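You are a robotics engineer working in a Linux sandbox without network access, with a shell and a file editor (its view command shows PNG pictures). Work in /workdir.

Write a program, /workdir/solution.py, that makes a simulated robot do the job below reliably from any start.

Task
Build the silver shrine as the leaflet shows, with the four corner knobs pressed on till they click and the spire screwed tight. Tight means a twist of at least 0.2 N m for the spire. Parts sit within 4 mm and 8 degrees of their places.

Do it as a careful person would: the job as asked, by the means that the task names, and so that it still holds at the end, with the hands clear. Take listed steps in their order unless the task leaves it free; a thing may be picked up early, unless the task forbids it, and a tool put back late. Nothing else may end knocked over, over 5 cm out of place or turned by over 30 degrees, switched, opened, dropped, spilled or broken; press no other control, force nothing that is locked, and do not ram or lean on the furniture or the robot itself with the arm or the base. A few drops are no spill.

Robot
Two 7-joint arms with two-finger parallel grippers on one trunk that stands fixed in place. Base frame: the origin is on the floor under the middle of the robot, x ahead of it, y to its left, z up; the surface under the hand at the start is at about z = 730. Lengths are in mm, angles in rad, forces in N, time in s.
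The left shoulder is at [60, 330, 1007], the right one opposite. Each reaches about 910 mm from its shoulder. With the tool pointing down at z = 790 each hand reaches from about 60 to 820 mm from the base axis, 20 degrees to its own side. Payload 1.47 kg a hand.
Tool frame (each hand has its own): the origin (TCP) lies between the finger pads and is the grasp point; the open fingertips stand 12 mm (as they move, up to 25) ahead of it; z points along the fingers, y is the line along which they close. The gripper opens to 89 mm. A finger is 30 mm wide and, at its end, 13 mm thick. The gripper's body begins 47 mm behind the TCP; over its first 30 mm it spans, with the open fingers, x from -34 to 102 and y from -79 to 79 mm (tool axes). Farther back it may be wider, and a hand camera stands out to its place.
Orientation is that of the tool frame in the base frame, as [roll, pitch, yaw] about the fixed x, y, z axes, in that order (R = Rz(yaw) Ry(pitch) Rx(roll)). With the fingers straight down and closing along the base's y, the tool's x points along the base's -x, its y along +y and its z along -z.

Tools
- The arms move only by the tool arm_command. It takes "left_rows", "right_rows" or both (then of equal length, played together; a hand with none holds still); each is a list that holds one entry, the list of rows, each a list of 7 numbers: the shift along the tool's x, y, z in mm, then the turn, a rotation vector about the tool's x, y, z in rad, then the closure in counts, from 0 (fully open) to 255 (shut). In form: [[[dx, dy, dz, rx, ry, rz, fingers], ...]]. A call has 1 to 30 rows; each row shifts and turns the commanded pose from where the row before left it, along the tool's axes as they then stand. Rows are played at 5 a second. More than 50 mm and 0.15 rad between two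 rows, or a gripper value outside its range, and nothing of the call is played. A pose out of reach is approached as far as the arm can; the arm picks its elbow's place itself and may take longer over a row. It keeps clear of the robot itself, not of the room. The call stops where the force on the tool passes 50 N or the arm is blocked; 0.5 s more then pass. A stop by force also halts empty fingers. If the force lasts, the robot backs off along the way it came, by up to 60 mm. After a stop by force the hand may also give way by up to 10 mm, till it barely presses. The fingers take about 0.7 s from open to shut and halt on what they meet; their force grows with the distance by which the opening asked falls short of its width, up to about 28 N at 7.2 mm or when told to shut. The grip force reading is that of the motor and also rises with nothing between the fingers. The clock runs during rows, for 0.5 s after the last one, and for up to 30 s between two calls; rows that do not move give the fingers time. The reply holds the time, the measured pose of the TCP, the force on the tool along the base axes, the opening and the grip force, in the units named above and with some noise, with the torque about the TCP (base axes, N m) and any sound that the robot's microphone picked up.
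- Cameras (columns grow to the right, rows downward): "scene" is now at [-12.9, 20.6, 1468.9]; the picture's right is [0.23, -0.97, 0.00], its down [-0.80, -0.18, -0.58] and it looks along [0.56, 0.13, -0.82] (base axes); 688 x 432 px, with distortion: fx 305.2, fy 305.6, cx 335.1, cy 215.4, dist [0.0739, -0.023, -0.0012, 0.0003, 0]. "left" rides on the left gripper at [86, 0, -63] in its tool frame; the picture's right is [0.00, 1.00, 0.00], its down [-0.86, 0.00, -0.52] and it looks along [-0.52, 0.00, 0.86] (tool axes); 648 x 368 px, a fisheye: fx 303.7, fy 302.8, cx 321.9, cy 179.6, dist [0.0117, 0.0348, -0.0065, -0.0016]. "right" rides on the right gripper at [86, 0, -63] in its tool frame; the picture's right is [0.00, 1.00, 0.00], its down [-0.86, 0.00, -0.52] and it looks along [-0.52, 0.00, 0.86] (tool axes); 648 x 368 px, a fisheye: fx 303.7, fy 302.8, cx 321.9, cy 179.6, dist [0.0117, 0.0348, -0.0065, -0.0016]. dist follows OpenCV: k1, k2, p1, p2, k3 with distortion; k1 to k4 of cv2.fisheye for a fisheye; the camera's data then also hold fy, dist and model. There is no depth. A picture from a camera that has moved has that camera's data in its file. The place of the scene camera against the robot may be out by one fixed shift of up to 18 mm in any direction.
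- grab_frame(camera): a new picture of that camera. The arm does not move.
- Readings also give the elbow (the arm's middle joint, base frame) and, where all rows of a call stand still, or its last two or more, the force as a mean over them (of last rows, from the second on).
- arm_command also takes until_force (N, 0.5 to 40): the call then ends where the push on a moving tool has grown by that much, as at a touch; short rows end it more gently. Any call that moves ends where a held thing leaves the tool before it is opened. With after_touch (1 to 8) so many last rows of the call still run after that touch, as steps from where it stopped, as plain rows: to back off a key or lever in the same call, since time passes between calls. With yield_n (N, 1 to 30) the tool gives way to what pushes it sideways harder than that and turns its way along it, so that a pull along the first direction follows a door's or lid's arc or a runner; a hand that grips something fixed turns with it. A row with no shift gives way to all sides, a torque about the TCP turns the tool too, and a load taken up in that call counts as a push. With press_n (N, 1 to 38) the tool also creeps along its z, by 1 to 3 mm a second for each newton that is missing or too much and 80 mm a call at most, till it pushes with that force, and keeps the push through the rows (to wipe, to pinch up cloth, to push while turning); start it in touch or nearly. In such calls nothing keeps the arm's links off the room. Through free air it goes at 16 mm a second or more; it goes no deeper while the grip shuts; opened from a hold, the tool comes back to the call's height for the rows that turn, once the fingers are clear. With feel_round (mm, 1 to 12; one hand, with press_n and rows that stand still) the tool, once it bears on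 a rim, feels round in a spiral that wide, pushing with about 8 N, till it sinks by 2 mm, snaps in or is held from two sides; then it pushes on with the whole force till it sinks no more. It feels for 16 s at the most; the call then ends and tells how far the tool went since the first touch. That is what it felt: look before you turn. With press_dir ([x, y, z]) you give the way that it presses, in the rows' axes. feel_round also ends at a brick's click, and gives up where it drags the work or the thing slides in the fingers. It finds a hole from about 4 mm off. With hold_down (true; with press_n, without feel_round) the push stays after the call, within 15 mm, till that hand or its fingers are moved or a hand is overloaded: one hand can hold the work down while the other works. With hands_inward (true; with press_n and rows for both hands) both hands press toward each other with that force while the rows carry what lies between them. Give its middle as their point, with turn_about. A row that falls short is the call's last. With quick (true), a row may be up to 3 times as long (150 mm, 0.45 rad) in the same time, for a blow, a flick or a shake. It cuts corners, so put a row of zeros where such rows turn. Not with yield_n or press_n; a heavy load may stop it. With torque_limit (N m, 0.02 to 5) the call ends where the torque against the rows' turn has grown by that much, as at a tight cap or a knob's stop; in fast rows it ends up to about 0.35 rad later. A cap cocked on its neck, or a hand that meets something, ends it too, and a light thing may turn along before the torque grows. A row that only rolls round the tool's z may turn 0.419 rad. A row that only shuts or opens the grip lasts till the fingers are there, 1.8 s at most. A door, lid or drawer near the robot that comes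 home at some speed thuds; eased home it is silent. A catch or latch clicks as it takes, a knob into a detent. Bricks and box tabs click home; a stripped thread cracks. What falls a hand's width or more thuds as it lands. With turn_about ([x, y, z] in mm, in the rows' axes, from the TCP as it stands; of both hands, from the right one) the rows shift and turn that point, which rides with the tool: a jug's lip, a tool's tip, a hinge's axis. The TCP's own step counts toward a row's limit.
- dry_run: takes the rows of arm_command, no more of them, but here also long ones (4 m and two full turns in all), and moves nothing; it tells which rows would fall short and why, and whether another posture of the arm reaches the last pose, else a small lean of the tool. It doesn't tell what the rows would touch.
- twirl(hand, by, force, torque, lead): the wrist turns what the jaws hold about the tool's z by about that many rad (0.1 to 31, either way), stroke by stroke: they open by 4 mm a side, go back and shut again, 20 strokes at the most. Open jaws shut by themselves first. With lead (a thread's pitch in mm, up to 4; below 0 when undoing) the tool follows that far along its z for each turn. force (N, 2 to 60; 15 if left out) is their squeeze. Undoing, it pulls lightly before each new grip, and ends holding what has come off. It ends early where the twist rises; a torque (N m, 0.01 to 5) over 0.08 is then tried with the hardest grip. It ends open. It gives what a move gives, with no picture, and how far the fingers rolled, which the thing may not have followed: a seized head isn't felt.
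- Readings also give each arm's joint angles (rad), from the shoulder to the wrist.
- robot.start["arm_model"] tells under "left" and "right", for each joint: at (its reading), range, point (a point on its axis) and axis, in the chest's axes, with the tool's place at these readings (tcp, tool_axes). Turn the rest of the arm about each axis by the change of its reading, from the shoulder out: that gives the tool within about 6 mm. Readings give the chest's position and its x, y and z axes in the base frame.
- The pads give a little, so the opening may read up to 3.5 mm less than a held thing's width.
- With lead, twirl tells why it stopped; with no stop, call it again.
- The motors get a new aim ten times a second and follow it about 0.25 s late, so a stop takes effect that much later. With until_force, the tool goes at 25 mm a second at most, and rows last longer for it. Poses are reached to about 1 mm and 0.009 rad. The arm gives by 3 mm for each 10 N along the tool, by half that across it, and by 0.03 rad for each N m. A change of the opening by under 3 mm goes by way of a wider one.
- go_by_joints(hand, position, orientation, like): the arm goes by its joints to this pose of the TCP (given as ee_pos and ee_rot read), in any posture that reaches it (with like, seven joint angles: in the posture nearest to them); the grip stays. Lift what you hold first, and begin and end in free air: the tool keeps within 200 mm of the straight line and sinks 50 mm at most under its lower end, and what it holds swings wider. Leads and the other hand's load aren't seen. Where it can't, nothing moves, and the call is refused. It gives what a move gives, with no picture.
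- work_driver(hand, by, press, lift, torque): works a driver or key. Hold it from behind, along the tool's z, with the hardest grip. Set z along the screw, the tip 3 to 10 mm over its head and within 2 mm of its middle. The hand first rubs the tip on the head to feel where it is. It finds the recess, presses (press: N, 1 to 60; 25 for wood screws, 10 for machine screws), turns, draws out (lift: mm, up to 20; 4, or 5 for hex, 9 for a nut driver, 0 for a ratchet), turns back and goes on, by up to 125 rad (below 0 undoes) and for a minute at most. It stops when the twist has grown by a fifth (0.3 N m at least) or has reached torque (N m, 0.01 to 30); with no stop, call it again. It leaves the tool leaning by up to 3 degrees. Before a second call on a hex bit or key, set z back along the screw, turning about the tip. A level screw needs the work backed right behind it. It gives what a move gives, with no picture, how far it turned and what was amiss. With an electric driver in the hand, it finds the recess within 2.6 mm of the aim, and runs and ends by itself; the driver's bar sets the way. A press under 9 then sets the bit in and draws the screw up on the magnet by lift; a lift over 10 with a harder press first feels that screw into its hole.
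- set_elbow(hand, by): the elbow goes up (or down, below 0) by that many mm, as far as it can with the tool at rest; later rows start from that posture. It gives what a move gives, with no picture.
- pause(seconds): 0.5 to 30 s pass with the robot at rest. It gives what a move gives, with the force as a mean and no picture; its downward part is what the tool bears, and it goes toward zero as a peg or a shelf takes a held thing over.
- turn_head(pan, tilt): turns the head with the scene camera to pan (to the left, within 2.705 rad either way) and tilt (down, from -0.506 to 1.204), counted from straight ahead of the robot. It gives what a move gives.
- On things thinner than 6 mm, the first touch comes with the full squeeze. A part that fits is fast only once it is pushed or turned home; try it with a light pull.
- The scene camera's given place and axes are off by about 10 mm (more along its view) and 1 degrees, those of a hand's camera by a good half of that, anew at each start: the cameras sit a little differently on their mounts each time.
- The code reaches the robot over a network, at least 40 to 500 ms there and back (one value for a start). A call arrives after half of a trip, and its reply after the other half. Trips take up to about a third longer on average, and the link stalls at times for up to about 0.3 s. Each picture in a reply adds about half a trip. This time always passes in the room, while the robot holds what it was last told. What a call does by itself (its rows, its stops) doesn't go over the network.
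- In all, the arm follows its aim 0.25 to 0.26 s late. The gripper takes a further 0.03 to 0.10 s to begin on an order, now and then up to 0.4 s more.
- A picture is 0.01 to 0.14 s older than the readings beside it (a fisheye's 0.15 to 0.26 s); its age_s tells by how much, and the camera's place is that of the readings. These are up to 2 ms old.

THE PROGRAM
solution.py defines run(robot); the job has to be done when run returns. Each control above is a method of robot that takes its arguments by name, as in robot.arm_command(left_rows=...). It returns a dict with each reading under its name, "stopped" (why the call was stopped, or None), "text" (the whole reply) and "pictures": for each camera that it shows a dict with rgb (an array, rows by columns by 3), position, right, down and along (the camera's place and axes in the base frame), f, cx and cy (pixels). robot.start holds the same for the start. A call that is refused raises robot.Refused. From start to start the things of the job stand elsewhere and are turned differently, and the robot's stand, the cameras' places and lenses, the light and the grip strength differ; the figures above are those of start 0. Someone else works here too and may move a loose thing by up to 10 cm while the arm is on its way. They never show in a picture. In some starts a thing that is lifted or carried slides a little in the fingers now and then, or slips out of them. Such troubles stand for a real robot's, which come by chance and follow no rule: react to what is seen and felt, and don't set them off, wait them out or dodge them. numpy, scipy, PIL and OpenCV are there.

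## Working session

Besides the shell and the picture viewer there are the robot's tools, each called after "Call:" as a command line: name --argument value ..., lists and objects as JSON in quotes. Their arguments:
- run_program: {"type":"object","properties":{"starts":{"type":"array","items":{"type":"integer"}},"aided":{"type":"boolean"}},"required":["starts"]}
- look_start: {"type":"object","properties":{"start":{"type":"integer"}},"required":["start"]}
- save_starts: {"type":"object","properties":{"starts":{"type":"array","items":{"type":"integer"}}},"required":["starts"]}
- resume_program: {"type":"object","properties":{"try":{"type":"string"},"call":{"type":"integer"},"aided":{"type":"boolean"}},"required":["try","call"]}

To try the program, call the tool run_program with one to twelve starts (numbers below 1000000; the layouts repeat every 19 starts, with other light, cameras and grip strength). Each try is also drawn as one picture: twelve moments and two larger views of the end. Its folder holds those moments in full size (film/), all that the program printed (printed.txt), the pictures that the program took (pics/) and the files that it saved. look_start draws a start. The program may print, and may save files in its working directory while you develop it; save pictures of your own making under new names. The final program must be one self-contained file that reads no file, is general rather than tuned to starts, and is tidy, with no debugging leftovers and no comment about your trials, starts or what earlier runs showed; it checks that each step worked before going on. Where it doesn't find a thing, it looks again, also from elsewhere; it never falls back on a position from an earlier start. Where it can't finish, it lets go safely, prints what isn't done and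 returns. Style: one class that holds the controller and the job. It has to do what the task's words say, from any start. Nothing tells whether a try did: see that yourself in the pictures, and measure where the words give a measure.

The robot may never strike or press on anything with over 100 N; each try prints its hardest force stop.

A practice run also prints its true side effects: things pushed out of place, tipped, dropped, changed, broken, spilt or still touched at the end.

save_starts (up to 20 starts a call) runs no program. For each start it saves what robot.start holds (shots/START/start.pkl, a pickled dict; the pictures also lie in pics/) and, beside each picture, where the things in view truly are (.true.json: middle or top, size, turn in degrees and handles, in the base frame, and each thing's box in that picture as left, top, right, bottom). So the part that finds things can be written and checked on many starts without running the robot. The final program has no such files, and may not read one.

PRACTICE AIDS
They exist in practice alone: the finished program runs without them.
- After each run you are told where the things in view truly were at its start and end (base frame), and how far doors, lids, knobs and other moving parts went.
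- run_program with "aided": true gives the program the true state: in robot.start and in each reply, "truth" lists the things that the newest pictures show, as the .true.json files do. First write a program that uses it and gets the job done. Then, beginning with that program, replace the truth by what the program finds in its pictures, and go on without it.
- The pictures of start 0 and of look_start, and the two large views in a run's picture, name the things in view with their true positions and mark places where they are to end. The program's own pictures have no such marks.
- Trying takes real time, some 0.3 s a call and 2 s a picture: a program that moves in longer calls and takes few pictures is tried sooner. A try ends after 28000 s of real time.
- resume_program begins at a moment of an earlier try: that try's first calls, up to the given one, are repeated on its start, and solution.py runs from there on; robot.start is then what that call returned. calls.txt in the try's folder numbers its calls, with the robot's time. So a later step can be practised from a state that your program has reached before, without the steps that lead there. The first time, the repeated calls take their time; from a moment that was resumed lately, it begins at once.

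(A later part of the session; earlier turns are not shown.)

```bash
cd /workdir; cat dev/lg.py; for s in 105 114 115 117; do echo "== $s"; grep -n -A400 "PLAN canopy" runs/028_start$s/log.txt | cut -c1-210 | grep -v "inspect p.* True" | head -42; done
```

```text
"""show only what is out of the ordinary in the logs of a run"""
import sys,re,glob,numpy as np
def vec(s): return np.array([float(x) for x in s.split()])
for d in sorted(glob.glob(f'/workdir/runs/{sys.argv[1]}*')):
    try: L=open(d+'/log.txt').read().split('\n')
    except OSError: continue
    print('==',d.split('/')[-1]); plan=None; shown=0; lim=int(sys.argv[2]) if len(sys.argv)>2 else 25
    for l in L:
        w=l.split(); 
        if len(w)<3: continue
        k=w[2]; V=[vec(x) for x in re.findall(r'\[([-\d. na]+)\]',l)]; show=True
        if k=='PLAN':
            plan=re.sub(r' cpu.*','',l); show='STATION' in l or 'HANDOVER' in l or 'lean 0.00' not in l or float(w[6])>3; l=plan
            if show: plan=None
        elif k in('mounts',): show=float(w[5])<0.12
        elif k=='found': show='MISSING' in l or int(w[0])>120
        elif k=='HEARD': show='snap' not in l
        elif k=='check': show='BAD' in l
        elif k=='examine': show='lost' in l or float(w[6])<0.2 or 'TRUE?' in l or ('TRUE' in l and abs(V[-1]).max()>2) or ' t0 ' not in l
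        elif k=='inspect': show='False' in l or float(w[5])<0.17 or ('TRUE ' in l and abs(V[-1]).max()>1.7)
        elif k=='glance': show='False' in l or abs(V[0]).max()>1.3
        elif k=='track': show='False' in l or abs(V[1]).max()>1.3
        elif k=='sink': show='False' in l or V[0][2]>2 or abs(V[0][:2]).max()>2
        elif k=='twirl': show='stopped' in l
        if show and (shown<lim or k=='END'):
            if plan and k!='END': print('  ('+plan[:110]+')'); plan=None
            print(' ',l[:190]); shown+=1
== 105
73:637 982s PLAN canopy left cost 0.5 lean 0.00 spare 18 [392 342 746] t0 -> [0. 0.]  cpu 142 real 1509
74-648 1003s   track p95 True 0.31 [0.31 0.32] [-0.1  0. ] yaw 0.0 TRUE [ 0.3 -0.7  0. ] t0
76-677 1048s   sink True [ 0.3  0.1 -0.3] calls 7 w 47.9 held TRUE [ 0.2  0.1 -0.3] t0
77-686 1062s   track p99 True 0.32 [0.32] [ 0.1 -0.2] yaw 0.1 TRUE [0.2 0.1 0. ] t0
78-698 1086s examine p102 knob loose 0.40 [ 306 -301  730] t0 moved [-0.5  0.1  0. ] 
79-707 1106s examine p105 knob loose 0.37 [ 366 -292  730] t0 moved [-0.3 -0.3  0. ] 
80-719 1128s examine p108 knob loose 0.27 [ 403 -281  741] t99 moved [0.2 0.9 4.2] 
81-729 1148s examine p111 knob loose 0.31 [ 507 -202  745] t0 moved [-0.8 -0.5  0. ] 
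82-729 1148s PLAN knob left cost 0.9 lean 0.00 spare 18 [ 306 -301  730] t0 -> [75. 52.]  cpu 178 real 1758
84-758 1212s   glance p115 True 0.29 [ 0.2 -0.2 -0. ] yaw 0.1
85-764 1219s HEARD snap
86-764 1219s   sink True [ 0.9 -0.2  0.3] calls 6 w 17.9 held 
87-773 1230s   track p116 True 0.33 [0.33] [ 0.1 -0. ] yaw 0.0 TRUE [ 0.4 -0.1  0. ] t0
88-773 1230s PLAN knob right cost 1.7 lean 0.00 spare 18 [ 507 -202  745] t0 -> [ 75. -52.]  cpu 184 real 1861
90-802 1278s   glance p120 True 0.30 [ 0.3 -0.7  0.3] yaw 0.1
91-808 1286s HEARD snap
92-808 1286s   sink True [ 1.7  0.9 -0.2] calls 6 w 17.6 held 
93-817 1297s   track p121 True 0.35 [0.35] [-0.2  0.1] yaw -0.2 TRUE [ 0.3 -0.3  0. ] t0
94-817 1297s PLAN knob left cost 3.3 lean 0.00 spare 8 [ 366 -292  730] t0 -> [-75. -52.]  cpu 190 real 1963
96-846 1347s   glance p125 True 0.15 [-0.7  0.7 -0.1] yaw -0.2
97-852 1355s HEARD snap
98-852 1355s   sink True [ 0.8  0.6 -0.4] calls 6 w 17.9 held 
99-861 1367s   track p126 True 0.33 [0.33] [0.4 0.2] yaw -0.0 TRUE [0.3 0.2 0. ] t0
100-861 1367s PLAN knob right cost 11.8 lean -1.57 spare 18 [ 403 -281  741] t99 -> [-75.  52.]  cpu 193 real 2048
102-888 1414s   glance p130 False 0.10 [0.2 0.5 0. ] yaw -0.1
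103-895 1427s   track p132 True 0.35 [0.37 0.32] [ 0.2 -0.2] yaw 0.1 TRUE [ 0.5 -0.   0. ] t0
104-896 1427s REFUSED go_by_joints it found no way there; nothing moved
105-903 1445s HEARD snap
106-905 1451s   sink False [0.2 0.5 3.6] calls 5 w 18.0 held 
107-906 1453s HEARD pop
108-916 1468s   track p134 True 0.35 [0.37 0.33] [-0.3 -0.3] yaw 0.1 TRUE [ 0.3 -0.3  0. ] t0
109-917 1468s REFUSED go_by_joints it found no way there; nothing moved
110-925 1486s HEARD snap
111-926 1488s   sink True [-0.6  0.4  2.8] calls 5 w 18.0 held 
112-935 1501s   track p135 True 0.34 [0.34] [-0.1  0.1] yaw 0.1 TRUE [ 0.2 -1.2  0. ] t0
113-935 1501s PLAN gable right cost 1.8 lean 0.00 spare 18 [ 472 -193  765] t0 -> [ 0. 52.]  cpu 202 real 2240
115-959 1536s   glance p138 True 0.30 [ 0.   0.5 -0. ] yaw -0.1
116-965 1544s   sink True [-0.1  0.3 -0.3] calls 6 w 4.2 held TRUE [-0.3 -0.3 -1.3] t0
117-974 1556s   track p139 True 0.35 [0.35] [-0.1 -0.1] yaw 0.1 TRUE [ 0.1 -1.1  0. ] t0
118-974 1556s PLAN gable left cost 2.0 lean 0.00 spare 18 [472 -83 765] t0 -> [  0. -52.]  cpu 205 real 2296
120-999 1595s   glance p142 True 0.19 [-0.   0.4 -0. ] yaw 0.0
121-1005 1603s   sink True [-0.  -0.2  0.1] calls 6 w 4.4 held TRUE [ 0.6  0.1 -0.3] t0
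== 114
61:529 786s PLAN canopy left cost 0.3 lean 0.00 spare 18 [412 387 745] t0 -> [0. 0.]  cpu 104 real 1156
62-540 806s   track p78 True 0.33 [0.33 0.32] [0.2 0.2] yaw 0.1 TRUE [-0.3 -0.7 -0.1] t0
64-572 853s   sink True [ 0.4  0.3 -0.3] calls 7 w 47.6 held TRUE [-0.  -0.   0.1] t1
65-581 866s   track p82 True 0.35 [0.35] [0.  0.4] yaw 0.2 TRUE [-0.5 -0.7 -0.1] t0
66-593 891s examine p85 knob loose 0.28 [ 326 -108  745] t0 moved [0.2 0.4 0. ] 
67-609 923s examine p88 knob loose 0.30 [612  27 745] t0 moved [ 1.4 -0.7  0. ] 
68-624 953s examine p91 knob loose 0.41 [563  47 745] t0 moved [0.4 0.1 0. ] 
69-635 976s examine p94 knob lost 0.13 [557 366 791] t105 moved [0. 0. 0.] 
70-635 976s PLAN knob left cost 0.8 lean 0.00 spare 18 [ 326 -108  745] t0 -> [-75.  52.]  cpu 142 real 1443
72-661 1032s   glance p98 True 0.25 [-0.5  0.5 -0.1] yaw -0.1
73-667 1041s HEARD snap
74-667 1041s   sink True [-0.4 -0.1 -0.4] calls 6 w 18.0 held 
75-676 1053s   track p99 True 0.35 [0.35] [ 0.  -0.1] yaw 0.1 TRUE [-0.7 -0.6 -0.1] t0
76-689 1072s found p103 knob MISSING;
77-715 1112s found p109 knob [ 649 -102  751] t49;
78-725 1136s examine p112 knob loose 0.22 [650 -99 745] t0 moved [ 4.9 -7.1 -1.2] 
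79-725 1136s PLAN knob right cost 2.1 lean 0.00 spare 18 [650 -99 745] t0 -> [ 75. -52.]  cpu 166 real 1651
81-750 1178s   glance p116 True 0.23 [ 0.4 -0.5  0.3] yaw 0.0
82-753 1184s HEARD snap
83-753 1184s   sink True [ 0.4  0.1 -0.1] calls 3 w 18.0 held 
84-762 1196s   track p117 True 0.30 [0.30] [-0.3 -0.3] yaw 0.1 TRUE [-0.8 -1.2 -0.1] t0
85-762 1196s PLAN knob right cost 2.3 lean 0.00 spare 18 [612  27 745] t0 -> [75. 52.]  cpu 173 real 1740
87-791 1241s   glance p121 True 0.24 [ 0.1  0.3 -0. ] yaw -0.0
88-797 1249s HEARD snap
89-797 1249s   sink True [-0.2  0.5 -0.2] calls 6 w 17.9 held 
90-806 1260s   track p122 True 0.31 [0.31] [ 0.1 -0.1] yaw 0.0 TRUE [-0.7 -1.1 -0.1] t0
91-806 1260s PLAN knob left cost 3.3 lean -0.20 spare 18 [563  47 745] t0 -> [-75. -52.]  cpu 176 real 1834
93-838 1307s   glance p126 True 0.20 [-0.5  0.   0.2] yaw -0.1
94-844 1315s HEARD snap
95-844 1315s   sink True [ 0.4 -0.5 -0.2] calls 6 w 17.8 held 
96-853 1327s   track p127 True 0.35 [0.35] [0.2 0.2] yaw -0.1 TRUE [-0.7 -0.9 -0.1] t0
97-853 1327s PLAN gable right cost 1.8 lean 0.00 spare 18 [ 519 -150  765] t0 -> [ 0. 52.]  cpu 181 real 1930
99-876 1366s   glance p130 True 0.21 [ 0.2  0.2 -0.2] yaw -0.1
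100-882 1374s   sink True [-0.3  0.1  0.3] calls 6 w 3.9 held TRUE [-1.8 -0.  -0.1] t1
101-891 1385s   track p131 True 0.33 [0.33] [ 0.  -0.3] yaw 0.0 TRUE [-0.6 -1.1 -0.1] t0
102-891 1385s PLAN gable left cost 2.1 lean 0.00 spare 18 [518 -40 765] t0 -> [  0. -52.]  cpu 183 real 2022
104-918 1426s   glance p134 True 0.23 [0.3 0.1 0.2] yaw 0.1
105-926 1439s HEARD pop, pop
106-927 1441s   sink True [ 0.6 -0.7 -0.3] calls 9 w 4.3 held TRUE [ 2.   0.5 -0.9] t0
107-928 1442s HEARD snap, snap
108-936 1452s   track p135 True 0.36 [0.36] [-0.6 -0.2] yaw -0.2 TRUE [-1.1 -0.3 -0.1] t0
109-946 1469s examine p138 dome loose 0.28 [638 511 745] t0 moved [-0.2 -1.1  0. ] TRUE [-0.9 -0.7  0.1] t0
== 115
61:546 824s PLAN canopy left cost 0.4 lean 0.00 spare 18 [418 439 746] t0 -> [0. 0.]  cpu 115 real 1333
62-557 846s   track p77 True 0.35 [0.36 0.34] [-0.1  0. ] yaw -0.0 TRUE [0.5 0.  0.1] t0
64-589 897s   sink True [ 0.3  0.1 -0.2] calls 7 w 47.3 held TRUE [-0.7 -0.5 -0.1] t1
65-598 909s   track p81 True 0.41 [0.41] [0.3 0.4] yaw -0.0 TRUE [ 0.5 -0.7  0.1] t0
66-610 934s examine p84 knob loose 0.30 [ 382 -255  730] t0 moved [-0.2 -0.7 -0. ] 
67-622 956s examine p87 knob loose 0.20 [ 667 -149  745] t0 moved [-1.   1.   2.3] 
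68-632 977s examine p90 knob loose 0.24 [ 302 -235  741] t102 moved [ 3.2 -7.8 -5.4] 
69-642 997s examine p93 knob loose 0.22 [ 413 -195  745] t0 moved [-0.3  0.9 -0. ] 
70-642 997s PLAN knob left cost 0.9 lean 0.00 spare 18 [ 382 -255  730] t0 -> [ 75. -52.]  cpu 157 real 1597
72-671 1066s   glance p97 True 0.26 [ 0.3  1.  -0. ] yaw 0.1
73-677 1074s HEARD snap
74-677 1074s   sink True [-0.4  0.1  0.1] calls 6 w 17.9 held 
75-686 1085s   track p98 True 0.42 [0.42] [ 0.  -0.1] yaw -0.0 TRUE [0.7 0.7 0.1] t0
76-686 1085s PLAN knob right cost 1.2 lean 0.00 spare 18 [ 667 -149  745] t0 -> [75. 52.]  cpu 165 real 1710
78-716 1134s   glance p102 True 0.17 [0.2 0.1 0. ] yaw -0.0
79-721 1141s HEARD snap
80-721 1141s   sink True [-0.6  1.4 -0.2] calls 5 w 17.8 held 
81-730 1153s   track p103 True 0.34 [0.34] [ 0.2 -0.3] yaw 0.1 TRUE [1.  0.4 0.1] t0
82-730 1153s PLAN knob right cost 1.3 lean 0.00 spare 18 [ 413 -195  745] t0 -> [-75. -52.]  cpu 170 real 1803
84-758 1197s   glance p107 True 0.23 [ 0.2  0.3 -0. ] yaw 0.0
85-764 1205s HEARD snap
86-764 1205s   sink True [ 0.3 -0.6 -0.9] calls 6 w 18.2 held 
87-773 1218s   track p108 True 0.36 [0.36] [-0.1 -0.2] yaw 0.0 TRUE [1.1 0.4 0.1] t0
88-773 1218s PLAN knob left cost 12.7 lean 1.57 spare 18 [ 302 -235  741] t102 -> [-75.  52.]  cpu 173 real 1893
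90-806 1272s   glance p112 True 0.27 [ 0.5  0.6 -0.1] yaw -0.2
91-814 1285s HEARD snap
92-815 1287s HEARD pop
93-815 1287s   sink True [ 0.6 -0.4 -0.5] calls 9 w 17.9 held 
94-816 1288s HEARD snap
95-825 1302s   track p113 True 0.41 [0.41] [-0.4  0.1] yaw -0.0 TRUE [ 0.9 -0.2  0.1] t0
96-825 1302s PLAN gable right cost 1.7 lean 0.00 spare 18 [524 -31 765] t0 -> [  0. -52.]  cpu 177 real 2025
98-852 1344s   glance p116 True 0.26 [0.3 0.4 0.1] yaw 0.0
99-858 1354s HEARD pop
100-858 1354s   sink True [1.8 0.1 0.4] calls 6 w 3.9 held TRUE [0.6 0.2 0.1] t0
101-861 1359s HEARD snap
102-867 1366s   track p117 True 0.37 [0.37] [ 0.1 -0.3] yaw 0.0 TRUE [ 0.2 -0.2  0.1] t0
103-867 1366s PLAN gable right cost 1.8 lean 0.00 spare 18 [ 524 -141  765] t0 -> [ 0. 52.]  cpu 180 real 2110
105-894 1402s   glance p120 True 0.22 [ 0.5 -0.2  0.1] yaw -0.1
106-900 1410s   sink True [-0.4  0.1  0.1] calls 6 w 3.9 held TRUE [-0.2 -0.2 -0.5] t0
107-909 1422s   track p121 True 0.38 [0.38] [-0.2  0.1] yaw 0.0 TRUE [ 0.3 -0.3  0.1] t0
108-922 1446s examine p124 dome loose 0.31 [673 484 746] t6 moved [ 0.  -0.7  1. ] TRUE [0.8 0.4 1. ] t0
109-922 1446s PLAN dome left cost 1.2 lean 0.00 spare 18 [673 484 746] t6 -> [0. 0.]  cpu 190 real 2212
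== 117
61:544 995s PLAN canopy left cost 0.4 lean 0.00 spare 18 [310 284 745] t0 -> [0. 0.]  cpu 110 real 1419
62-555 1020s   track p78 True 0.37 [0.37 0.36] [0.1 0.1] yaw 0.0 TRUE [-0.1  0.7 -0.3] t0
64-578 1067s STOP arm_command stopped in row 4 (left hand): the held thing left the tool; the commanded pose is now the measured one
65-578 1067s TROUBLE the left hand was stopped on its way: stopped in row 4 (left hand): the held thing left the tool; the commanded pose is now the measured one
66-607 1125s changed p85 4 []
67-617 1143s examine p88 canopy loose 0.32 [311 288 745] t0 moved [1.2 4.6 0. ] TRUE [ 0.3  0.3 -0. ] t0
68:617 1143s PLAN canopy left cost 0.4 lean 0.00 spare 18 [311 288 745] t0 -> [0. 0.]  cpu 157 real 1647
69-626 1187s   track p90 True 0.36 [0.37 0.35] [0. 0.] yaw 0.0 TRUE [-0.1  0.7 -0.3] t0
71-656 1247s   sink True [1.4 0.2 0.5] calls 6 w 47.2 held TRUE [ 0.3 -0.1  0.2] t0
72-665 1262s   track p94 True 0.45 [0.45] [0.6 0.2] yaw 0.1 TRUE [-0.6  0.1 -0.3] t0
73-679 1294s examine p97 knob loose 0.26 [ 567 -290  745] t0 moved [-0.7 -1.5 -1.1] 
74-689 1318s examine p100 knob loose 0.32 [ 396 -248  745] t0 moved [-0.1 -0.3 -0. ] 
75-702 1349s examine p103 knob loose 0.39 [224 -45 745] t0 moved [ 0.  -0.2 -0. ] 
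76-715 1378s examine p106 knob loose 0.40 [472 -21 745] t0 moved [-0.1  0.5 -0. ] 
77-715 1378s PLAN knob left cost 1.7 lean 0.00 spare 18 [224 -45 745] t0 -> [-75.  52.]  cpu 191 real 1976
79-745 1449s   glance p110 True 0.32 [ 0.8  0.3 -0. ] yaw 0.0
80-750 1458s HEARD snap
81-750 1458s   sink True [ 0.2 -0.8 -0. ] calls 5 w 17.7 held 
82-759 1472s   track p111 True 0.46 [0.46] [0. 0.] yaw 0.0 TRUE [-0.2  0.2 -0.3] t0
83-759 1472s PLAN knob right cost 1.8 lean 0.00 spare 18 [ 396 -248  745] t0 -> [ 75. -52.]  cpu 198 real 2092
85-789 1527s   glance p115 True 0.20 [ 0.2 -0.   0. ] yaw 0.1
86-792 1534s HEARD snap
87-792 1534s   sink True [ 0.8 -0.3  0.1] calls 3 w 18.0 held 
88-801 1548s   track p116 True 0.43 [0.43] [-0.2 -0.1] yaw -0.0 TRUE [-0.3  0.1 -0.3] t0
89-801 1548s PLAN knob right cost 2.1 lean 0.00 spare 18 [ 567 -290  745] t0 -> [75. 52.]  cpu 203 real 2168
91-828 1600s   glance p120 True 0.26 [ 0.3 -0.2  0.3] yaw 0.1
92-834 1610s HEARD snap
93-834 1610s   sink True [-0.5  0.   0.1] calls 6 w 18.0 held 
94-843 1624s   track p121 True 0.43 [0.43] [-0.2  0.2] yaw -0.1 TRUE [-0.3  0.3 -0.3] t0
95-843 1624s PLAN knob right cost 5.3 lean -0.40 spare 18 [472 -21 745] t0 -> [-75. -52.]  cpu 207 real 2251
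97-871 1674s   glance p125 True 0.16 [ 0.5  0.3 -0.4] yaw 0.0
98-877 1684s HEARD snap
99-877 1684s   sink True [-0.1  0.1 -0.1] calls 6 w 18.2 held 
100-886 1699s   track p126 True 0.43 [0.43] [-0.3  0.1] yaw 0.0 TRUE [-0.5  0.5 -0.3] t0
101-886 1699s PLAN gable right cost 1.9 lean 0.00 spare 18 [ 428 -281  765] t0 -> [  0. -52.]  cpu 211 real 2323
103-911 1743s   glance p129 True 0.30 [ 0.1  0.  -0.3] yaw -0.0
104-914 1750s   sink True [-0.2  0.7 -0.3] calls 3 w 3.9 held TRUE [-0.6  0.5 -0.6] t0
105-923 1765s   track p130 True 0.43 [0.43] [-0.2 -0.1] yaw 0.0 TRUE [-0.6  0.4 -0.3] t0
106-923 1765s PLAN gable right cost 1.9 lean 0.00 spare 18 [ 425 -171  765] t0 -> [ 0. 52.]  cpu 214 real 2381
108-945 1806s   glance p133 True 0.42 [0.1 0.8 0.2] yaw 0.1
109-951 1816s   sink True [-0.6  0.5  0.1] calls 6 w 4.0 held TRUE [-0.3  0.6  0.1] t0
110-960 1830s   track p134 True 0.44 [0.44] [-0.2 -0.3] yaw -0.1 TRUE [-0.7  0.5 -0.3] t0
```

```bash
cd /workdir; for s in 105 114 115 117; do echo "== $s"; grep -A400 "PLAN dome" runs/028_start$s/log.txt | cut -c1-260 | head -22; done
```

```text
== 105
1025 1634s PLAN dome left cost 0.8 lean 0.00 spare 18 [525 242 745] t0 -> [0. 0.]  cpu 218 real 2376
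1035 1656s   inspect p149 True 0.39 [0.40 0.39 0.38] moved [-0.1 -0.4 -0. ] t0 TRUE [-0.1 -0.4  0.1] t0
1051 1676s   glance p150 True 0.24 [ 0.  -0.2 -0. ] yaw -0.0
1058 1689s   sink True [ 0.4 -0.9  0.3] calls 7 w 56.1 held TRUE [ 0.5 -0.8  1.1] t0
1067 1700s   track p151 True 0.34 [0.34] [0. 0.] yaw 0.0 TRUE [ 0.2 -0.1  0. ] t0
1079 1719s examine p154 spire loose 0.28 [624 125 745] t0 moved [-1.5  0.  -0. ] 
1079 1719s PLAN spire left cost 1.3 lean 0.00 spare 18 [624 125 745] t0 -> [0. 0.]  cpu 226 real 2461
1092 1739s   inspect p157 True 0.29 [0.20 0.39 0.26] moved [ 0.2 -0.  -0. ] t0 
1108 1759s   glance p158 True 0.32 [-0.2 -0.2 -0.1] yaw -0.1
1114 1766s   sink True [ 1.   0.1 -0.2] calls 6 w 25.3 held 
1116 1769s TROUBLE the canopy cannot be held
1140 1804s examine p161 spire loose 0.27 [623 124 745] t0 moved [-0.6  0.1 -5.1] 
1140 1804s PLAN spire left cost 2.1 lean 0.00 spare 18 [623 124 745] t0 -> [0. 0.]  cpu 235 real 2576
1152 1822s   inspect p164 True 0.29 [0.21 0.38 0.28] moved [ 0.1 -0.1 -0. ] t0 
1168 1842s   glance p165 False 0.04 [-0.4  0.9  0. ] yaw 0.1
1175 1851s   track p167 True 0.26 [0.23 0.30] [10.3 -0.6] yaw 0.3 TRUE [  6.4   3.2 -15. ] t0
1178 1859s   track p168 True 0.22 [0.23 0.28 0.13] [-0.2 -0. ] yaw -0.1 TRUE [  6.2   3.2 -15. ] t0
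1181 1867s   sink False [ 0.1 -0.4 17.6] calls 1 w 25.6 held 
1190 1879s   track p170 True 0.26 [0.21 0.30] [-0.5 -0.2] yaw 0.1 TRUE [  5.7   2.9 -15. ] t0
1193 1886s   sink False [ 0.1 -0.3 17.6] calls 1 w 25.6 held 
1202 1896s   track p172 True 0.26 [0.22 0.30] [-0.1  0. ] yaw -0.0 TRUE [  5.5   2.9 -15. ] t0
1205 1904s   sink False [-0.1 -0.1 19.7] calls 1 w 25.6 held 
== 114
946 1469s PLAN dome left cost 1.0 lean 0.00 spare 18 [638 511 745] t0 -> [0. 0.]  cpu 194 real 2169
956 1488s   inspect p141 True 0.30 [0.32 0.27 0.31] moved [-0.   0.4 -0. ] t0 TRUE [-1.  -0.3  0. ] t0
968 1506s   glance p142 True 0.24 [-0.1 -0.3 -0.1] yaw -0.2
973 1518s HEARD pop, pop
973 1518s   sink True [ 0.7 -0.8  0.8] calls 5 w 55.6 held TRUE [0.1 0.4 0.2] t0
974 1519s HEARD snap, snap
982 1529s   track p143 True 0.36 [0.36] [-0.3  0.1] yaw -0.0 TRUE [-0.4 -0.3 -0.1] t0
992 1547s examine p146 spire loose 0.33 [618 435 745] t0 moved [ 0.5  0.1 -0. ] 
992 1547s PLAN spire left cost 0.3 lean 0.00 spare 18 [618 435 745] t0 -> [0. 0.]  cpu 202 real 2279
1002 1569s   inspect p149 True 0.30 [0.31 0.32 0.27] moved [-0.1 -0.1 -0. ] t0 
1018 1589s   glance p150 True 0.30 [ 0.4 -0.1 -0.1] yaw -0.1
1024 1597s HEARD pop, pop
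1024 1597s   sink True [ 0.4  0.5 -0.1] calls 6 w 25.8 held 
1026 1599s TROUBLE the canopy cannot be held
1030 1605s HEARD pop
1031 1607s HEARD thud
1048 1634s examine p153 spire loose 0.34 [616 434 745] t0 moved [-0.1  0.1  0. ] 
1048 1634s PLAN spire left cost 0.3 lean 0.00 spare 18 [616 434 745] t0 -> [0. 0.]  cpu 212 real 2387
1058 1651s   inspect p156 True 0.28 [0.27 0.29 0.28] moved [-0.1  0.1  0. ] t0 
1074 1671s   glance p157 False 0.16 [ 2.2 -0.7 -0. ] yaw 0.6
1081 1680s   track p159 True 0.21 [0.22 0.20] [4.3 6.8] yaw 2.7 TRUE [ 2.1 -9.6 -7.1] t7
1084 1688s   track p160 True 0.23 [0.28 0.17 0.24] [-0.3  2.6] yaw -1.9 TRUE [ 1.8 -7.  -7.1] t7
== 115
922 1446s PLAN dome left cost 1.2 lean 0.00 spare 18 [673 484 746] t6 -> [0. 0.]  cpu 190 real 2212
932 1470s   inspect p127 True 0.27 [0.33 0.28 0.21] moved [ 2.   0.5 -1.1] t0 TRUE [0.2 0.8 0. ] t0
947 1490s   glance p128 True 0.24 [ 0.1  0.3 -0.1] yaw -0.1
952 1502s   sink True [ 0.4 -0.5  0.4] calls 5 w 55.6 held TRUE [ 0.6 -0.4 -0.3] t1
961 1513s   track p129 True 0.44 [0.44] [-0.2  0. ] yaw -0.0 TRUE [ 0.2 -0.1  0.1] t0
973 1534s examine p132 spire loose 0.28 [553 543 730] t0 moved [-0.2 -0.7  0. ] 
973 1534s PLAN spire left cost 2.6 lean 0.00 spare 18 [553 543 730] t0 -> STATION  cpu 203 real 2312
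985 1559s   inspect p135 True 0.31 [0.27 0.38 0.29] moved [ 0.2  0.4 -0. ] t0 
1003 1584s   sink True [-0.1 -1.6 -1.1] calls 6 w 23.7 held 
1018 1605s examine p138 spire loose 0.34 [523 451 745] t0 moved [1.4 0.5 1.1] 
1018 1605s PLAN spire left cost 0.3 lean 0.00 spare 18 [523 451 745] t0 -> [0. 0.]  cpu 210 real 2374
1028 1623s   inspect p141 True 0.29 [0.31 0.32 0.26] moved [-0.2  0.3 -0. ] t0 
1044 1644s   glance p142 True 0.24 [ 0.  -0.1 -0.1] yaw 0.1
1050 1652s HEARD pop
1050 1652s   sink True [-0.3  0.2 -0.2] calls 6 w 25.6 held 
1058 1732s twirl ; fingers rolled: 17.0; strokes: 7
1059 1732s REFUSED twirl the controller broke the call off; the robot may have moved
1062 1787s HEARD pop
1062 1787s STOP arm_command stopped in row 6 (left hand): the force on the tool passed its limit at 50 N (the readings are from after the stop); the commanded pose is n
1068 1800s HEARD pop
1069 1803s HEARD pop
1069 1803s STOP arm_command stopped in row 11 (left hand): the force on the tool passed its limit at 80 N (the readings are from after the stop); the commanded pose is 
== 117
972 1854s PLAN dome left cost 0.9 lean 0.00 spare 18 [463 325 745] t0 -> [0. 0.]  cpu 222 real 2464
984 1879s   inspect p140 True 0.56 [0.56 0.60 0.52] moved [ 0.2 -0.  -0. ] t0 TRUE [ 0.1  0.6 -0. ] t0
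1000 1905s   glance p141 True 0.34 [ 0.7 -0.2 -0.1] yaw 0.1
1004 1918s   sink True [ 0.7 -0.3  0.4] calls 4 w 55.7 held TRUE [ 0.7 -0.2 -0.3] t0
1013 1931s   track p142 True 0.47 [0.47] [-0.1  0. ] yaw -0.1 TRUE [-0.5  0.4 -0.3] t0
1025 1955s examine p145 spire loose 0.31 [573 124 745] t0 moved [0.5 1.3 0.1] 
1025 1955s PLAN spire right cost 0.4 lean 0.00 spare 18 [573 124 745] t0 -> [0. 0.]  cpu 231 real 2580
1039 1996s   inspect p148 True 0.26 [0.21 0.30 0.26] moved [ 0.3 -0.3 -0. ] t0 
1052 2018s   glance p149 True 0.37 [ 0.8  0.  -0.1] yaw -0.1
1058 2027s   sink True [ 0.3  0.2 -0.1] calls 6 w 25.6 held 
1066 2110s twirl fingers rolled: 17.0; strokes: 7
1067 2128s HEARD pop, pop
1067 2128s STOP twirl it has come off its thread and is still held
1067 2128s twirl heard: pop, pop; fingers rolled: 1.047; strokes: 2; stopped: it has come off its thread and is still held
1068 2128s REFUSED twirl the controller broke the call off; the robot may have moved
1074 2187s HEARD pop
1075 2190s HEARD pop
1075 2190s STOP arm_command stopped in row 12 (right hand): the force on the tool passed its limit at 72 N (the readings are from after the stop); the commanded pose is
1079 2196s STOP arm_command stopped in row 5 (right hand): the force on the tool passed its limit at 67 N (the readings are from after the stop); the commanded pose is 
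1083 2202s STOP arm_command stopped in row 4 (right hand): the force on the tool passed its limit at 62 N (the readings are from after the stop); the commanded pose is 
1087 2207s STOP arm_command stopped in row 5 (right hand): the force on the tool passed its limit at 50 N (the readings are from after the stop); the commanded pose is 
1091 2214s STOP arm_command stopped in row 4 (right hand): the force on the tool passed its limit at 50 N (the readings are from after the stop); the commanded pose is 
```

```bash
cd /workdir; for s in 119 122 123 127 126; do echo "== $s"; grep -A400 "PLAN spire" runs/028_start$s/log.txt | cut -c1-330 | head -18; done; ls runs/028_start123 | grep -v "^p[0-9]" | grep -v snap
```

```text
== 119
1506 2431s PLAN spire left cost 1.1 lean 0.00 spare 18 [675   7 745] t0 -> [0. 0.]  cpu 332 real 3364
1518 2450s   inspect p219 True 0.26 [0.27 0.29 0.23] moved [ 0.1  0.1 -0. ] t0 
1534 2473s   glance p220 True 0.35 [ 0.3 -0.1 -0.2] yaw 0.1
1540 2480s   sink True [ 1.1 -0.3  0.4] calls 6 w 25.7 held 
1548 2560s twirl ]; fingers rolled: 17.0; strokes: 7
1549 2621s twirl ]; fingers rolled: 17.0; strokes: 7
1550 2646s STOP twirl the twist at the wrist rose to the torque asked for
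1550 2646s twirl ]; fingers rolled: 3.002; strokes: 3; stopped: the twist at the wrist rose to the torque asked for
1564 2671s   track p221 True 0.43 [0.43] [-0.1  0.3] yaw 0.2 TRUE [-1.  -0.6  0. ] t0
1566 2676s END cpu 335 real 4360
== 122
1190 1927s PLAN spire left cost 2.1 lean 0.00 spare 18 [682 436 730] t0 -> STATION  cpu 412 real 2886
1202 1954s   inspect p165 True 0.30 [0.24 0.38 0.31] moved [0.2 0.3 0. ] t0 
1221 1979s   sink True [ 0.4 -0.5 -0.2] calls 6 w 23.1 held 
1236 2000s examine p168 spire loose 0.34 [559 348 745] t0 moved [0.8 0.7 0.2] 
1236 2000s PLAN spire left cost 0.3 lean 0.00 spare 18 [559 348 745] t0 -> [0. 0.]  cpu 418 real 2942
1246 2021s   inspect p171 True 0.32 [0.30 0.33 0.32] moved [-0.  0. -0.] t0 
1262 2041s   glance p172 True 0.26 [ 0.4 -0.  -0.1] yaw 0.1
1268 2048s   sink True [ 0.  -0.4  0.1] calls 6 w 25.7 held 
1276 2128s twirl ; fingers rolled: 17.0; strokes: 7
1277 2191s twirl ; fingers rolled: 17.0; strokes: 7
1278 2268s STOP twirl the twist at the wrist rose to the torque asked for
1278 2268s twirl ; fingers rolled: 13.491; strokes: 8; stopped: the twist at the wrist rose to the torque asked for
1292 2291s   track p173 True 0.46 [0.46] [0.9 1.3] yaw -0.2 TRUE [-0.3  0.6 -0.1] t0
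1297 2299s   track p174 True 0.45 [0.44 0.45] [ 0.1 -0.1] yaw 0.0 TRUE [-0.1  0.5 -0.1] t0
1299 2307s END cpu 423 real 4225
== 123
1009 1474s PLAN spire left cost 2.3 lean 0.00 spare 18 [626 130 745] t0 -> [0. 0.]  cpu 186 real 2238
1021 1494s   inspect p143 True 0.27 [0.35 0.23 0.23] moved [ 0.6 -0.  -0. ] t0 
1037 1515s   glance p144 True 0.27 [ 0.5  0.  -0.2] yaw 0.1
1043 1521s   sink True [0.  0.2 0. ] calls 6 w 25.4 held 
1051 1602s twirl ; fingers rolled: 17.0; strokes: 7
1052 1663s twirl ; fingers rolled: 17.0; strokes: 6
1053 1698s STOP twirl the twist at the wrist rose to the torque asked for
1053 1698s twirl ; fingers rolled: 3.822; strokes: 4; stopped: the twist at the wrist rose to the torque asked for
1067 1719s   track p145 True 0.41 [0.41] [1.9 0.1] yaw -0.1 TRUE [-0.6  0.3 -0.2] t0
1072 1726s   track p146 True 0.41 [0.41 0.41] [ 0.1 -0.1] yaw -0.0 TRUE [-0.5  0.3 -0.2] t0
1074 1734s END cpu 191 real 3320
== 127
1063 1853s PLAN spire left cost 2.3 lean -0.20 spare 18 [477 -53 745] t0 -> STATION  cpu 237 real 2528
1078 1893s   inspect p147 True 0.28 [0.29 0.30 0.26] moved [ 0.5 -0.1  0. ] t0 
1098 1923s   sink True [-0.2 -0.1 -0.3] calls 5 w 25.6 held 
1113 1947s examine p150 spire loose 0.28 [429 347 745] t0 moved [-0.5 -0.7  0.3] 
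1113 1947s PLAN spire left cost 0.4 lean 0.00 spare 18 [429 347 745] t0 -> [0. 0.]  cpu 243 real 2610
1123 1970s   inspect p153 True 0.30 [0.31 0.28 0.30] moved [ 0.3 -0.1 -0. ] t0 
1139 1993s   glance p154 True 0.29 [ 0.4  0.  -0.2] yaw 0.1
1146 2004s   sink True [ 0.8 -1.4 -0.1] calls 7 w 25.1 held 
1154 2085s twirl ; fingers rolled: 17.0; strokes: 7
1155 2148s twirl ; fingers rolled: 17.0; strokes: 6
1156 2184s STOP twirl the twist at the wrist rose to the torque asked for
1156 2184s twirl ; fingers rolled: 4.067; strokes: 4; stopped: the twist at the wrist rose to the torque asked for
1170 2209s   track p155 True 0.45 [0.45] [1.5 0.4] yaw 0.1 TRUE [ 1.  -0.2 -0.4] t0
1175 2218s   track p156 True 0.44 [0.44 0.45] [-0.1 -0. ] yaw 0.0 TRUE [ 0.9 -0.2 -0.4] t0
1177 2227s END cpu 248 real 3733
== 126
1318 2062s PLAN spire left cost 0.4 lean 0.00 spare 18 [675 272 745] t0 -> [0. 0.]  cpu 287 real 2989
1331 2085s   inspect p189 True 0.32 [0.22 0.40 0.34] moved [ 0.1 -0.1  0. ] t0 
1339 2096s STOP arm_command stopped in row 2 (left hand): the held thing left the tool; the commanded pose is now the measured one
1339 2096s TROUBLE the spire did not come up
1365 2135s changed p193 4 []
1376 2152s examine p196 spire loose 0.30 [676 271 745] t0 moved [ 0.4 -0.9 -0. ] 
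1376 2152s PLAN spire left cost 0.4 lean 0.00 spare 18 [676 271 745] t0 -> [0. 0.]  cpu 296 real 3082
1389 2177s   inspect p199 True 0.31 [0.22 0.34 0.37] moved [-0. -0.  0.] t0 
1405 2198s   glance p200 True 0.24 [ 0.1  0.1 -0.1] yaw 0.1
1410 2205s   sink True [ 0.2  0.3 -0.4] calls 5 w 25.8 held 
1418 2284s twirl ; fingers rolled: 17.0; strokes: 7
1419 2345s twirl ; fingers rolled: 17.0; strokes: 6
1420 2416s twirl ; fingers rolled: 15.882; strokes: 6
1421 2486s twirl ; fingers rolled: 15.708; strokes: 6
1426 2495s TROUBLE the spire is not tight
1440 2514s examine p203 spire loose 0.18 [460 -13 964] t0 moved [-0.3  0.3  0.2] 
1440 2514s PLAN spire right cost 0.3 lean 0.00 spare 18 [460 -13 964] t0 -> STATION  cpu 310 real 4666
1450 2538s   inspect p206 True 0.20 [0.19 0.30 0.12] moved [-0.1 -0.1 -0. ] t0 
calls.txt
film
film.png
log.txt
pics
printed.txt
solution.py
```

```bash
cd /workdir; echo == 121; cut -c1-230 runs/028_start121/log.txt | tail -n +3 | head -50; echo == 119;  grep -A400 "PLAN canopy" runs/028_start119/log.txt | cut -c1-200 | grep -v "inspect p.* True\|glance.*True\|track.*True" | head -75
```

```text
== 121
96 161s mounts 0.27 min 0.22 n 22 [512.8 -47.5 781.6] [-0.4 -0.2  0. ]
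96 161s found p28 canopy [465 222 746] t0; cushion [638  78 745] t0; dome [620 287 745] t0; spire [736 -35 747] t16; knob [ 691 -434  740] t113; knob [ 371 -374  745] t0; knob [ 385 -325  745] t0; knob [375 -85 745] t0;
96 161s PLAN arch right cost 0.5 lean 0.00 spare 18 [682 -93 765] t0 -> [ 0. 52.]  cpu 74 real 502
106 212s   inspect p30 True 0.33 [0.31 0.35] moved [0.4 0.4 0. ] t0 TRUE [0.5 0.6 0.5] t0
118 229s TROUBLE the arch did not come up
119 230s STOP arm_command stopped in row 1 (right hand): the held thing left the tool; the commanded pose is now the measured one
126 240s changed p31 1 [[607.0, -68.0, 787.0], [769.0, -104.0, 745.0]]
136 256s examine p34 arch lost 0.04 [683 -92 765] t0 moved [ 75.3 -24.7  15.5] TRUE [-3.5  0.6 -0.5] t5
148 308s examine p37 arch lost 0.07 [683 -92 765] t0 moved [-86.7  11.3  57.5] TRUE [-3.5  0.6 -0.5] t5
158 355s examine p40 arch loose 0.29 [683 -93 766] t5 moved [ 4.1 -0.6  0.7] TRUE [ 0.6 -0.   0.2] t5
158 355s PLAN arch right cost 1.3 lean 0.00 spare 18 [683 -93 766] t5 -> [ 0. 52.]  cpu 374 real 1021
171 407s   inspect p43 True 0.34 [0.32 0.21 0.38] moved [ 0.1  0.4 -4.6] t5 TRUE [ 0.4  0.1 -4.4] t5
183 426s STOP go_by_joints stopped (right hand): the held thing left the tool; the commanded pose is now the measured one
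183 426s TROUBLE the right hand was stopped on its way: stopped (right hand): the held thing left the tool; the commanded pose is now the measured one
208 461s changed p47 4 [[727.0, -104.0, 780.0], [601.0, -101.0, 780.0]]
219 479s examine p50 arch loose 0.41 [691 -93 773] t115 moved [ -4.1   0.7 -23.3] TRUE [1.1 0.  2.7] t115
219 479s NO PLAN [('arch', '[691 -93 773] t115')]
219 479s DRAG arch right [-8.7  5.   0. ] [ 723 -103  805] t180
253 561s changed p54 4 [[742.0, -146.0, 738.0]]
265 584s examine p57 arch loose 0.40 [691 -89 774] t115 moved [-19.2  46.5  19.5] TRUE [ 1.  -0.2  3.5] t115
265 584s   dragged loose [-0.1  3.8  0.8]
265 584s NO PLAN [('arch', '[691 -89 774] t115')]
265 584s DRAG arch right [-9.7  2.6  0. ] [723 -99 806] t180
301 668s changed p61 4 [[745.0, -143.0, 745.0]]
315 692s examine p64 arch loose 0.21 [690 -91 775] t112 moved [-21.6  42.3  15.5] TRUE [ 1.6 -3.4  6.5] t115
315 692s   dragged loose [ 0.6 -1.1  3. ]
315 692s LookupError('cpu limit')
315 692s END cpu 767 real 1971
== 119
560 842s PLAN canopy left cost 0.4 lean 0.00 spare 18 [430 218 745] t0 -> [0. 0.]  cpu 112 real 1366
603 914s   sink True [ 0.7  0.4 11.8] calls 8 w 48.2 held TRUE [ 0.3 -0.2  2.9] t0
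627 961s examine p86 knob loose 0.26 [ 314 -448  740] t98 moved [ -0.1 -12.2  -3.7] 
637 981s examine p89 knob loose 0.32 [ 485 -354  745] t0 moved [-0.2  0.6 -0. ] 
649 1004s examine p92 knob loose 0.21 [ 351 -259  745] t15 moved [ 0.  -0.8 -0.1] 
659 1024s examine p95 knob loose 0.27 [ 394 -422  745] t0 moved [ 0.1  2.7 11.6] 
659 1024s PLAN knob right cost 1.0 lean 0.00 spare 18 [ 394 -422  745] t0 -> [-75.  52.]  cpu 159 real 1634
688 1091s   sink False [ 0.4 -0.9 20.9] calls 1 w 18.1 held 
700 1111s   sink False [ 0.2 -0.3 21.1] calls 1 w 18.1 held 
712 1131s   sink False [ 0.6  0.5 22.6] calls 1 w 18.1 held 
713 1132s TROUBLE the knob did not go into its place
733 1163s examine p106 knob loose 0.26 [ 394 -423  745] t0 moved [-0.9 -0.2 -1.5] 
733 1163s PLAN knob right cost 1.0 lean 0.00 spare 18 [ 394 -423  745] t0 -> [75. 52.]  cpu 180 real 1865
760 1214s   glance p110 False 0.05 [-1.2  1.4 -0.1] yaw 0.2
776 1238s   sink True [ 0.3 -0.8  2.8] calls 7 w 17.7 held 
779 1244s TROUBLE a knob did not click
800 1275s examine p115 knob loose 0.28 [ 393 -424  745] t0 moved [-1.5 -0.6  0.5] 
800 1275s PLAN knob right cost 1.0 lean 0.00 spare 18 [ 393 -424  745] t0 -> [75. 52.]  cpu 197 real 2078
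826 1325s   glance p119 False 0.05 [-1.  -0.2 -0. ] yaw 0.2
839 1348s   sink True [-0.2 -0.2  2.4] calls 4 w 17.9 held 
842 1353s TROUBLE a knob did not click
863 1387s examine p124 knob loose 0.29 [ 393 -424  745] t0 moved [-0.1 -0.4  0.7] 
863 1387s PLAN knob right cost 1.0 lean 0.00 spare 18 [ 393 -424  745] t0 -> [75. 52.]  cpu 215 real 2229
889 1437s   glance p128 False 0.05 [-1.   0.2  0. ] yaw -0.2
902 1460s   sink True [1.4 1.3 1.5] calls 4 w 18.0 held 
905 1465s TROUBLE a knob did not click
926 1498s examine p133 knob loose 0.28 [ 392 -425  745] t0 moved [-0.2 -0.7  2.3] 
926 1498s PLAN knob right cost 1.0 lean 0.00 spare 18 [ 392 -425  745] t0 -> [75. 52.]  cpu 232 real 2347
952 1547s   glance p137 False 0.05 [-0.8  0.3 -0. ] yaw 0.2
968 1572s   sink True [0.1 0.1 1.9] calls 7 w 17.9 held 
971 1577s TROUBLE a knob did not click
992 1610s examine p142 knob loose 0.28 [ 393 -427  745] t0 moved [-0.9 -0.5  1.2] 
992 1610s PLAN knob right cost 1.0 lean 0.00 spare 18 [ 393 -427  745] t0 -> [ 75. -52.]  cpu 248 real 2485
1018 1659s   glance p146 False 0.16 [-0.6 -1.2  0. ] yaw 1.4
1037 1694s   sink True [-0.1 -1.6  1.5] calls 7 w 17.9 held 
1040 1700s TROUBLE a knob did not click
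1061 1731s examine p152 knob loose 0.28 [ 393 -427  745] t0 moved [-0.7 -0.3  0.8] 
1061 1731s PLAN knob right cost 1.0 lean 0.00 spare 18 [ 393 -427  745] t0 -> [75. 52.]  cpu 268 real 2637
1085 1778s   glance p156 False 0.20 [-0.7 -2.9 -0.4] yaw -0.5
1103 1810s HEARD snap
1103 1810s   sink True [-0.5 -0.2  0.7] calls 6 w 18.2 held 
1112 1821s PLAN knob right cost 1.6 lean 0.00 spare 18 [ 485 -354  745] t0 -> [ 75. -52.]  cpu 280 real 2722
1145 1873s HEARD snap
1145 1873s   sink True [ 0.4  0.6 -0.3] calls 6 w 17.9 held 
1154 1884s PLAN knob left cost 2.7 lean 0.20 spare 18 [ 351 -259  745] t15 -> [-75.  52.]  cpu 286 real 2783
1169 1916s   inspect p168 False 0.28 [0.25 0.33 0.26] moved [ 0.1 -2.9 -0.4] t0 
1169 1916s PLAN knob left cost 0.8 lean 0.00 spare 18 [ 351 -262  745] t0 -> [-75.  52.]  cpu 288 real 2808
1201 1960s HEARD snap
1201 1960s   sink True [ 0.8  0.4 -0.6] calls 6 w 17.8 held 
1210 1972s PLAN knob right cost 11.7 lean -1.57 spare 18 [ 314 -448  740] t98 -> [-75. -52.]  cpu 291 real 2853
1244 2024s   glance p177 False 0.08 [ 1.5 -0.4 -0.2] yaw 0.0
1253 2039s REFUSED go_by_joints it found no way there; nothing moved
1257 2046s REFUSED go_by_joints it found no way there; nothing moved
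1261 2053s REFUSED go_by_joints it found no way there; nothing moved
1261 2053s TROUBLE the right hand finds no way
1286 2092s examine p182 knob loose 0.27 [ 311 -444  741] t103 moved [-2.7  3.2  0.9] 
1286 2092s PLAN knob right cost 12.1 lean 1.57 spare 18 [ 311 -444  741] t103 -> [-75. -52.]  cpu 297 real 2979
1321 2142s HEARD snap
1321 2142s   sink True [-0.4 -0.6  0.2] calls 6 w 17.7 held 
1331 2156s PLAN gable right cost 1.9 lean 0.00 spare 18 [ 519 -355  765] t0 -> [  0. -52.]  cpu 300 real 3050
1360 2199s   sink True [-0.  -0.6  0.1] calls 4 w 4.2 held TRUE [-0.9 -1.4 -0.3] t0
1369 2210s PLAN gable right cost 2.2 lean 0.00 spare 18 [ 520 -245  765] t0 -> [ 0. 52.]  cpu 303 real 3105
1399 2252s   sink True [ 0.2 -0.  -0.1] calls 6 w 3.8 held TRUE [-0.9 -0.5 -0.6] t0
1420 2286s examine p198 dome loose 0.45 [639 270 745] t0 moved [-0.3  0.1  0. ] TRUE [-0.5 -0.9  0.1] t0
1420 2286s PLAN dome left cost 0.8 lean 0.00 spare 18 [639 270 745] t0 -> [0. 0.]  cpu 312 real 3194
1430 2309s   inspect p201 False 0.28 [0.48 0.40 0.01] moved [0. 0. 0.] t0 TRUE? [([569.0, 244.0, 766.0], 0)]
1443 2328s found p205 dome [568 244 745] t0;
1453 2350s examine p208 dome loose 0.54 [569 244 745] t0 moved [ 0.3  0.2 -0. ] TRUE [-0.3  0.   0. ] t0
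1453 2350s PLAN dome left cost 0.8 lean 0.00 spare 18 [569 244 745] t0 -> [0. 0.]  cpu 325 real 3257
1485 2400s   sink True [ 0.1 -0.4  0.1] calls 7 w 55.8 held TRUE [-0.4  0.9  0.1] t0
1506 2431s examine p216 spire loose 0.30 [675   7 745] t0 moved [-0.1 -0.5 -0. ] 
1506 2431s PLAN spire left cost 1.1 lean 0.00 spare 18 [675   7 745] t0 -> [0. 0.]  cpu 332 real 3364
1540 2480s   sink True [ 1.1 -0.3  0.4] calls 6 w 25.7 held 
1548 2560s twirl ]; fingers rolled: 17.0; strokes: 7
1549 2621s twirl ]; fingers rolled: 17.0; strokes: 7
```

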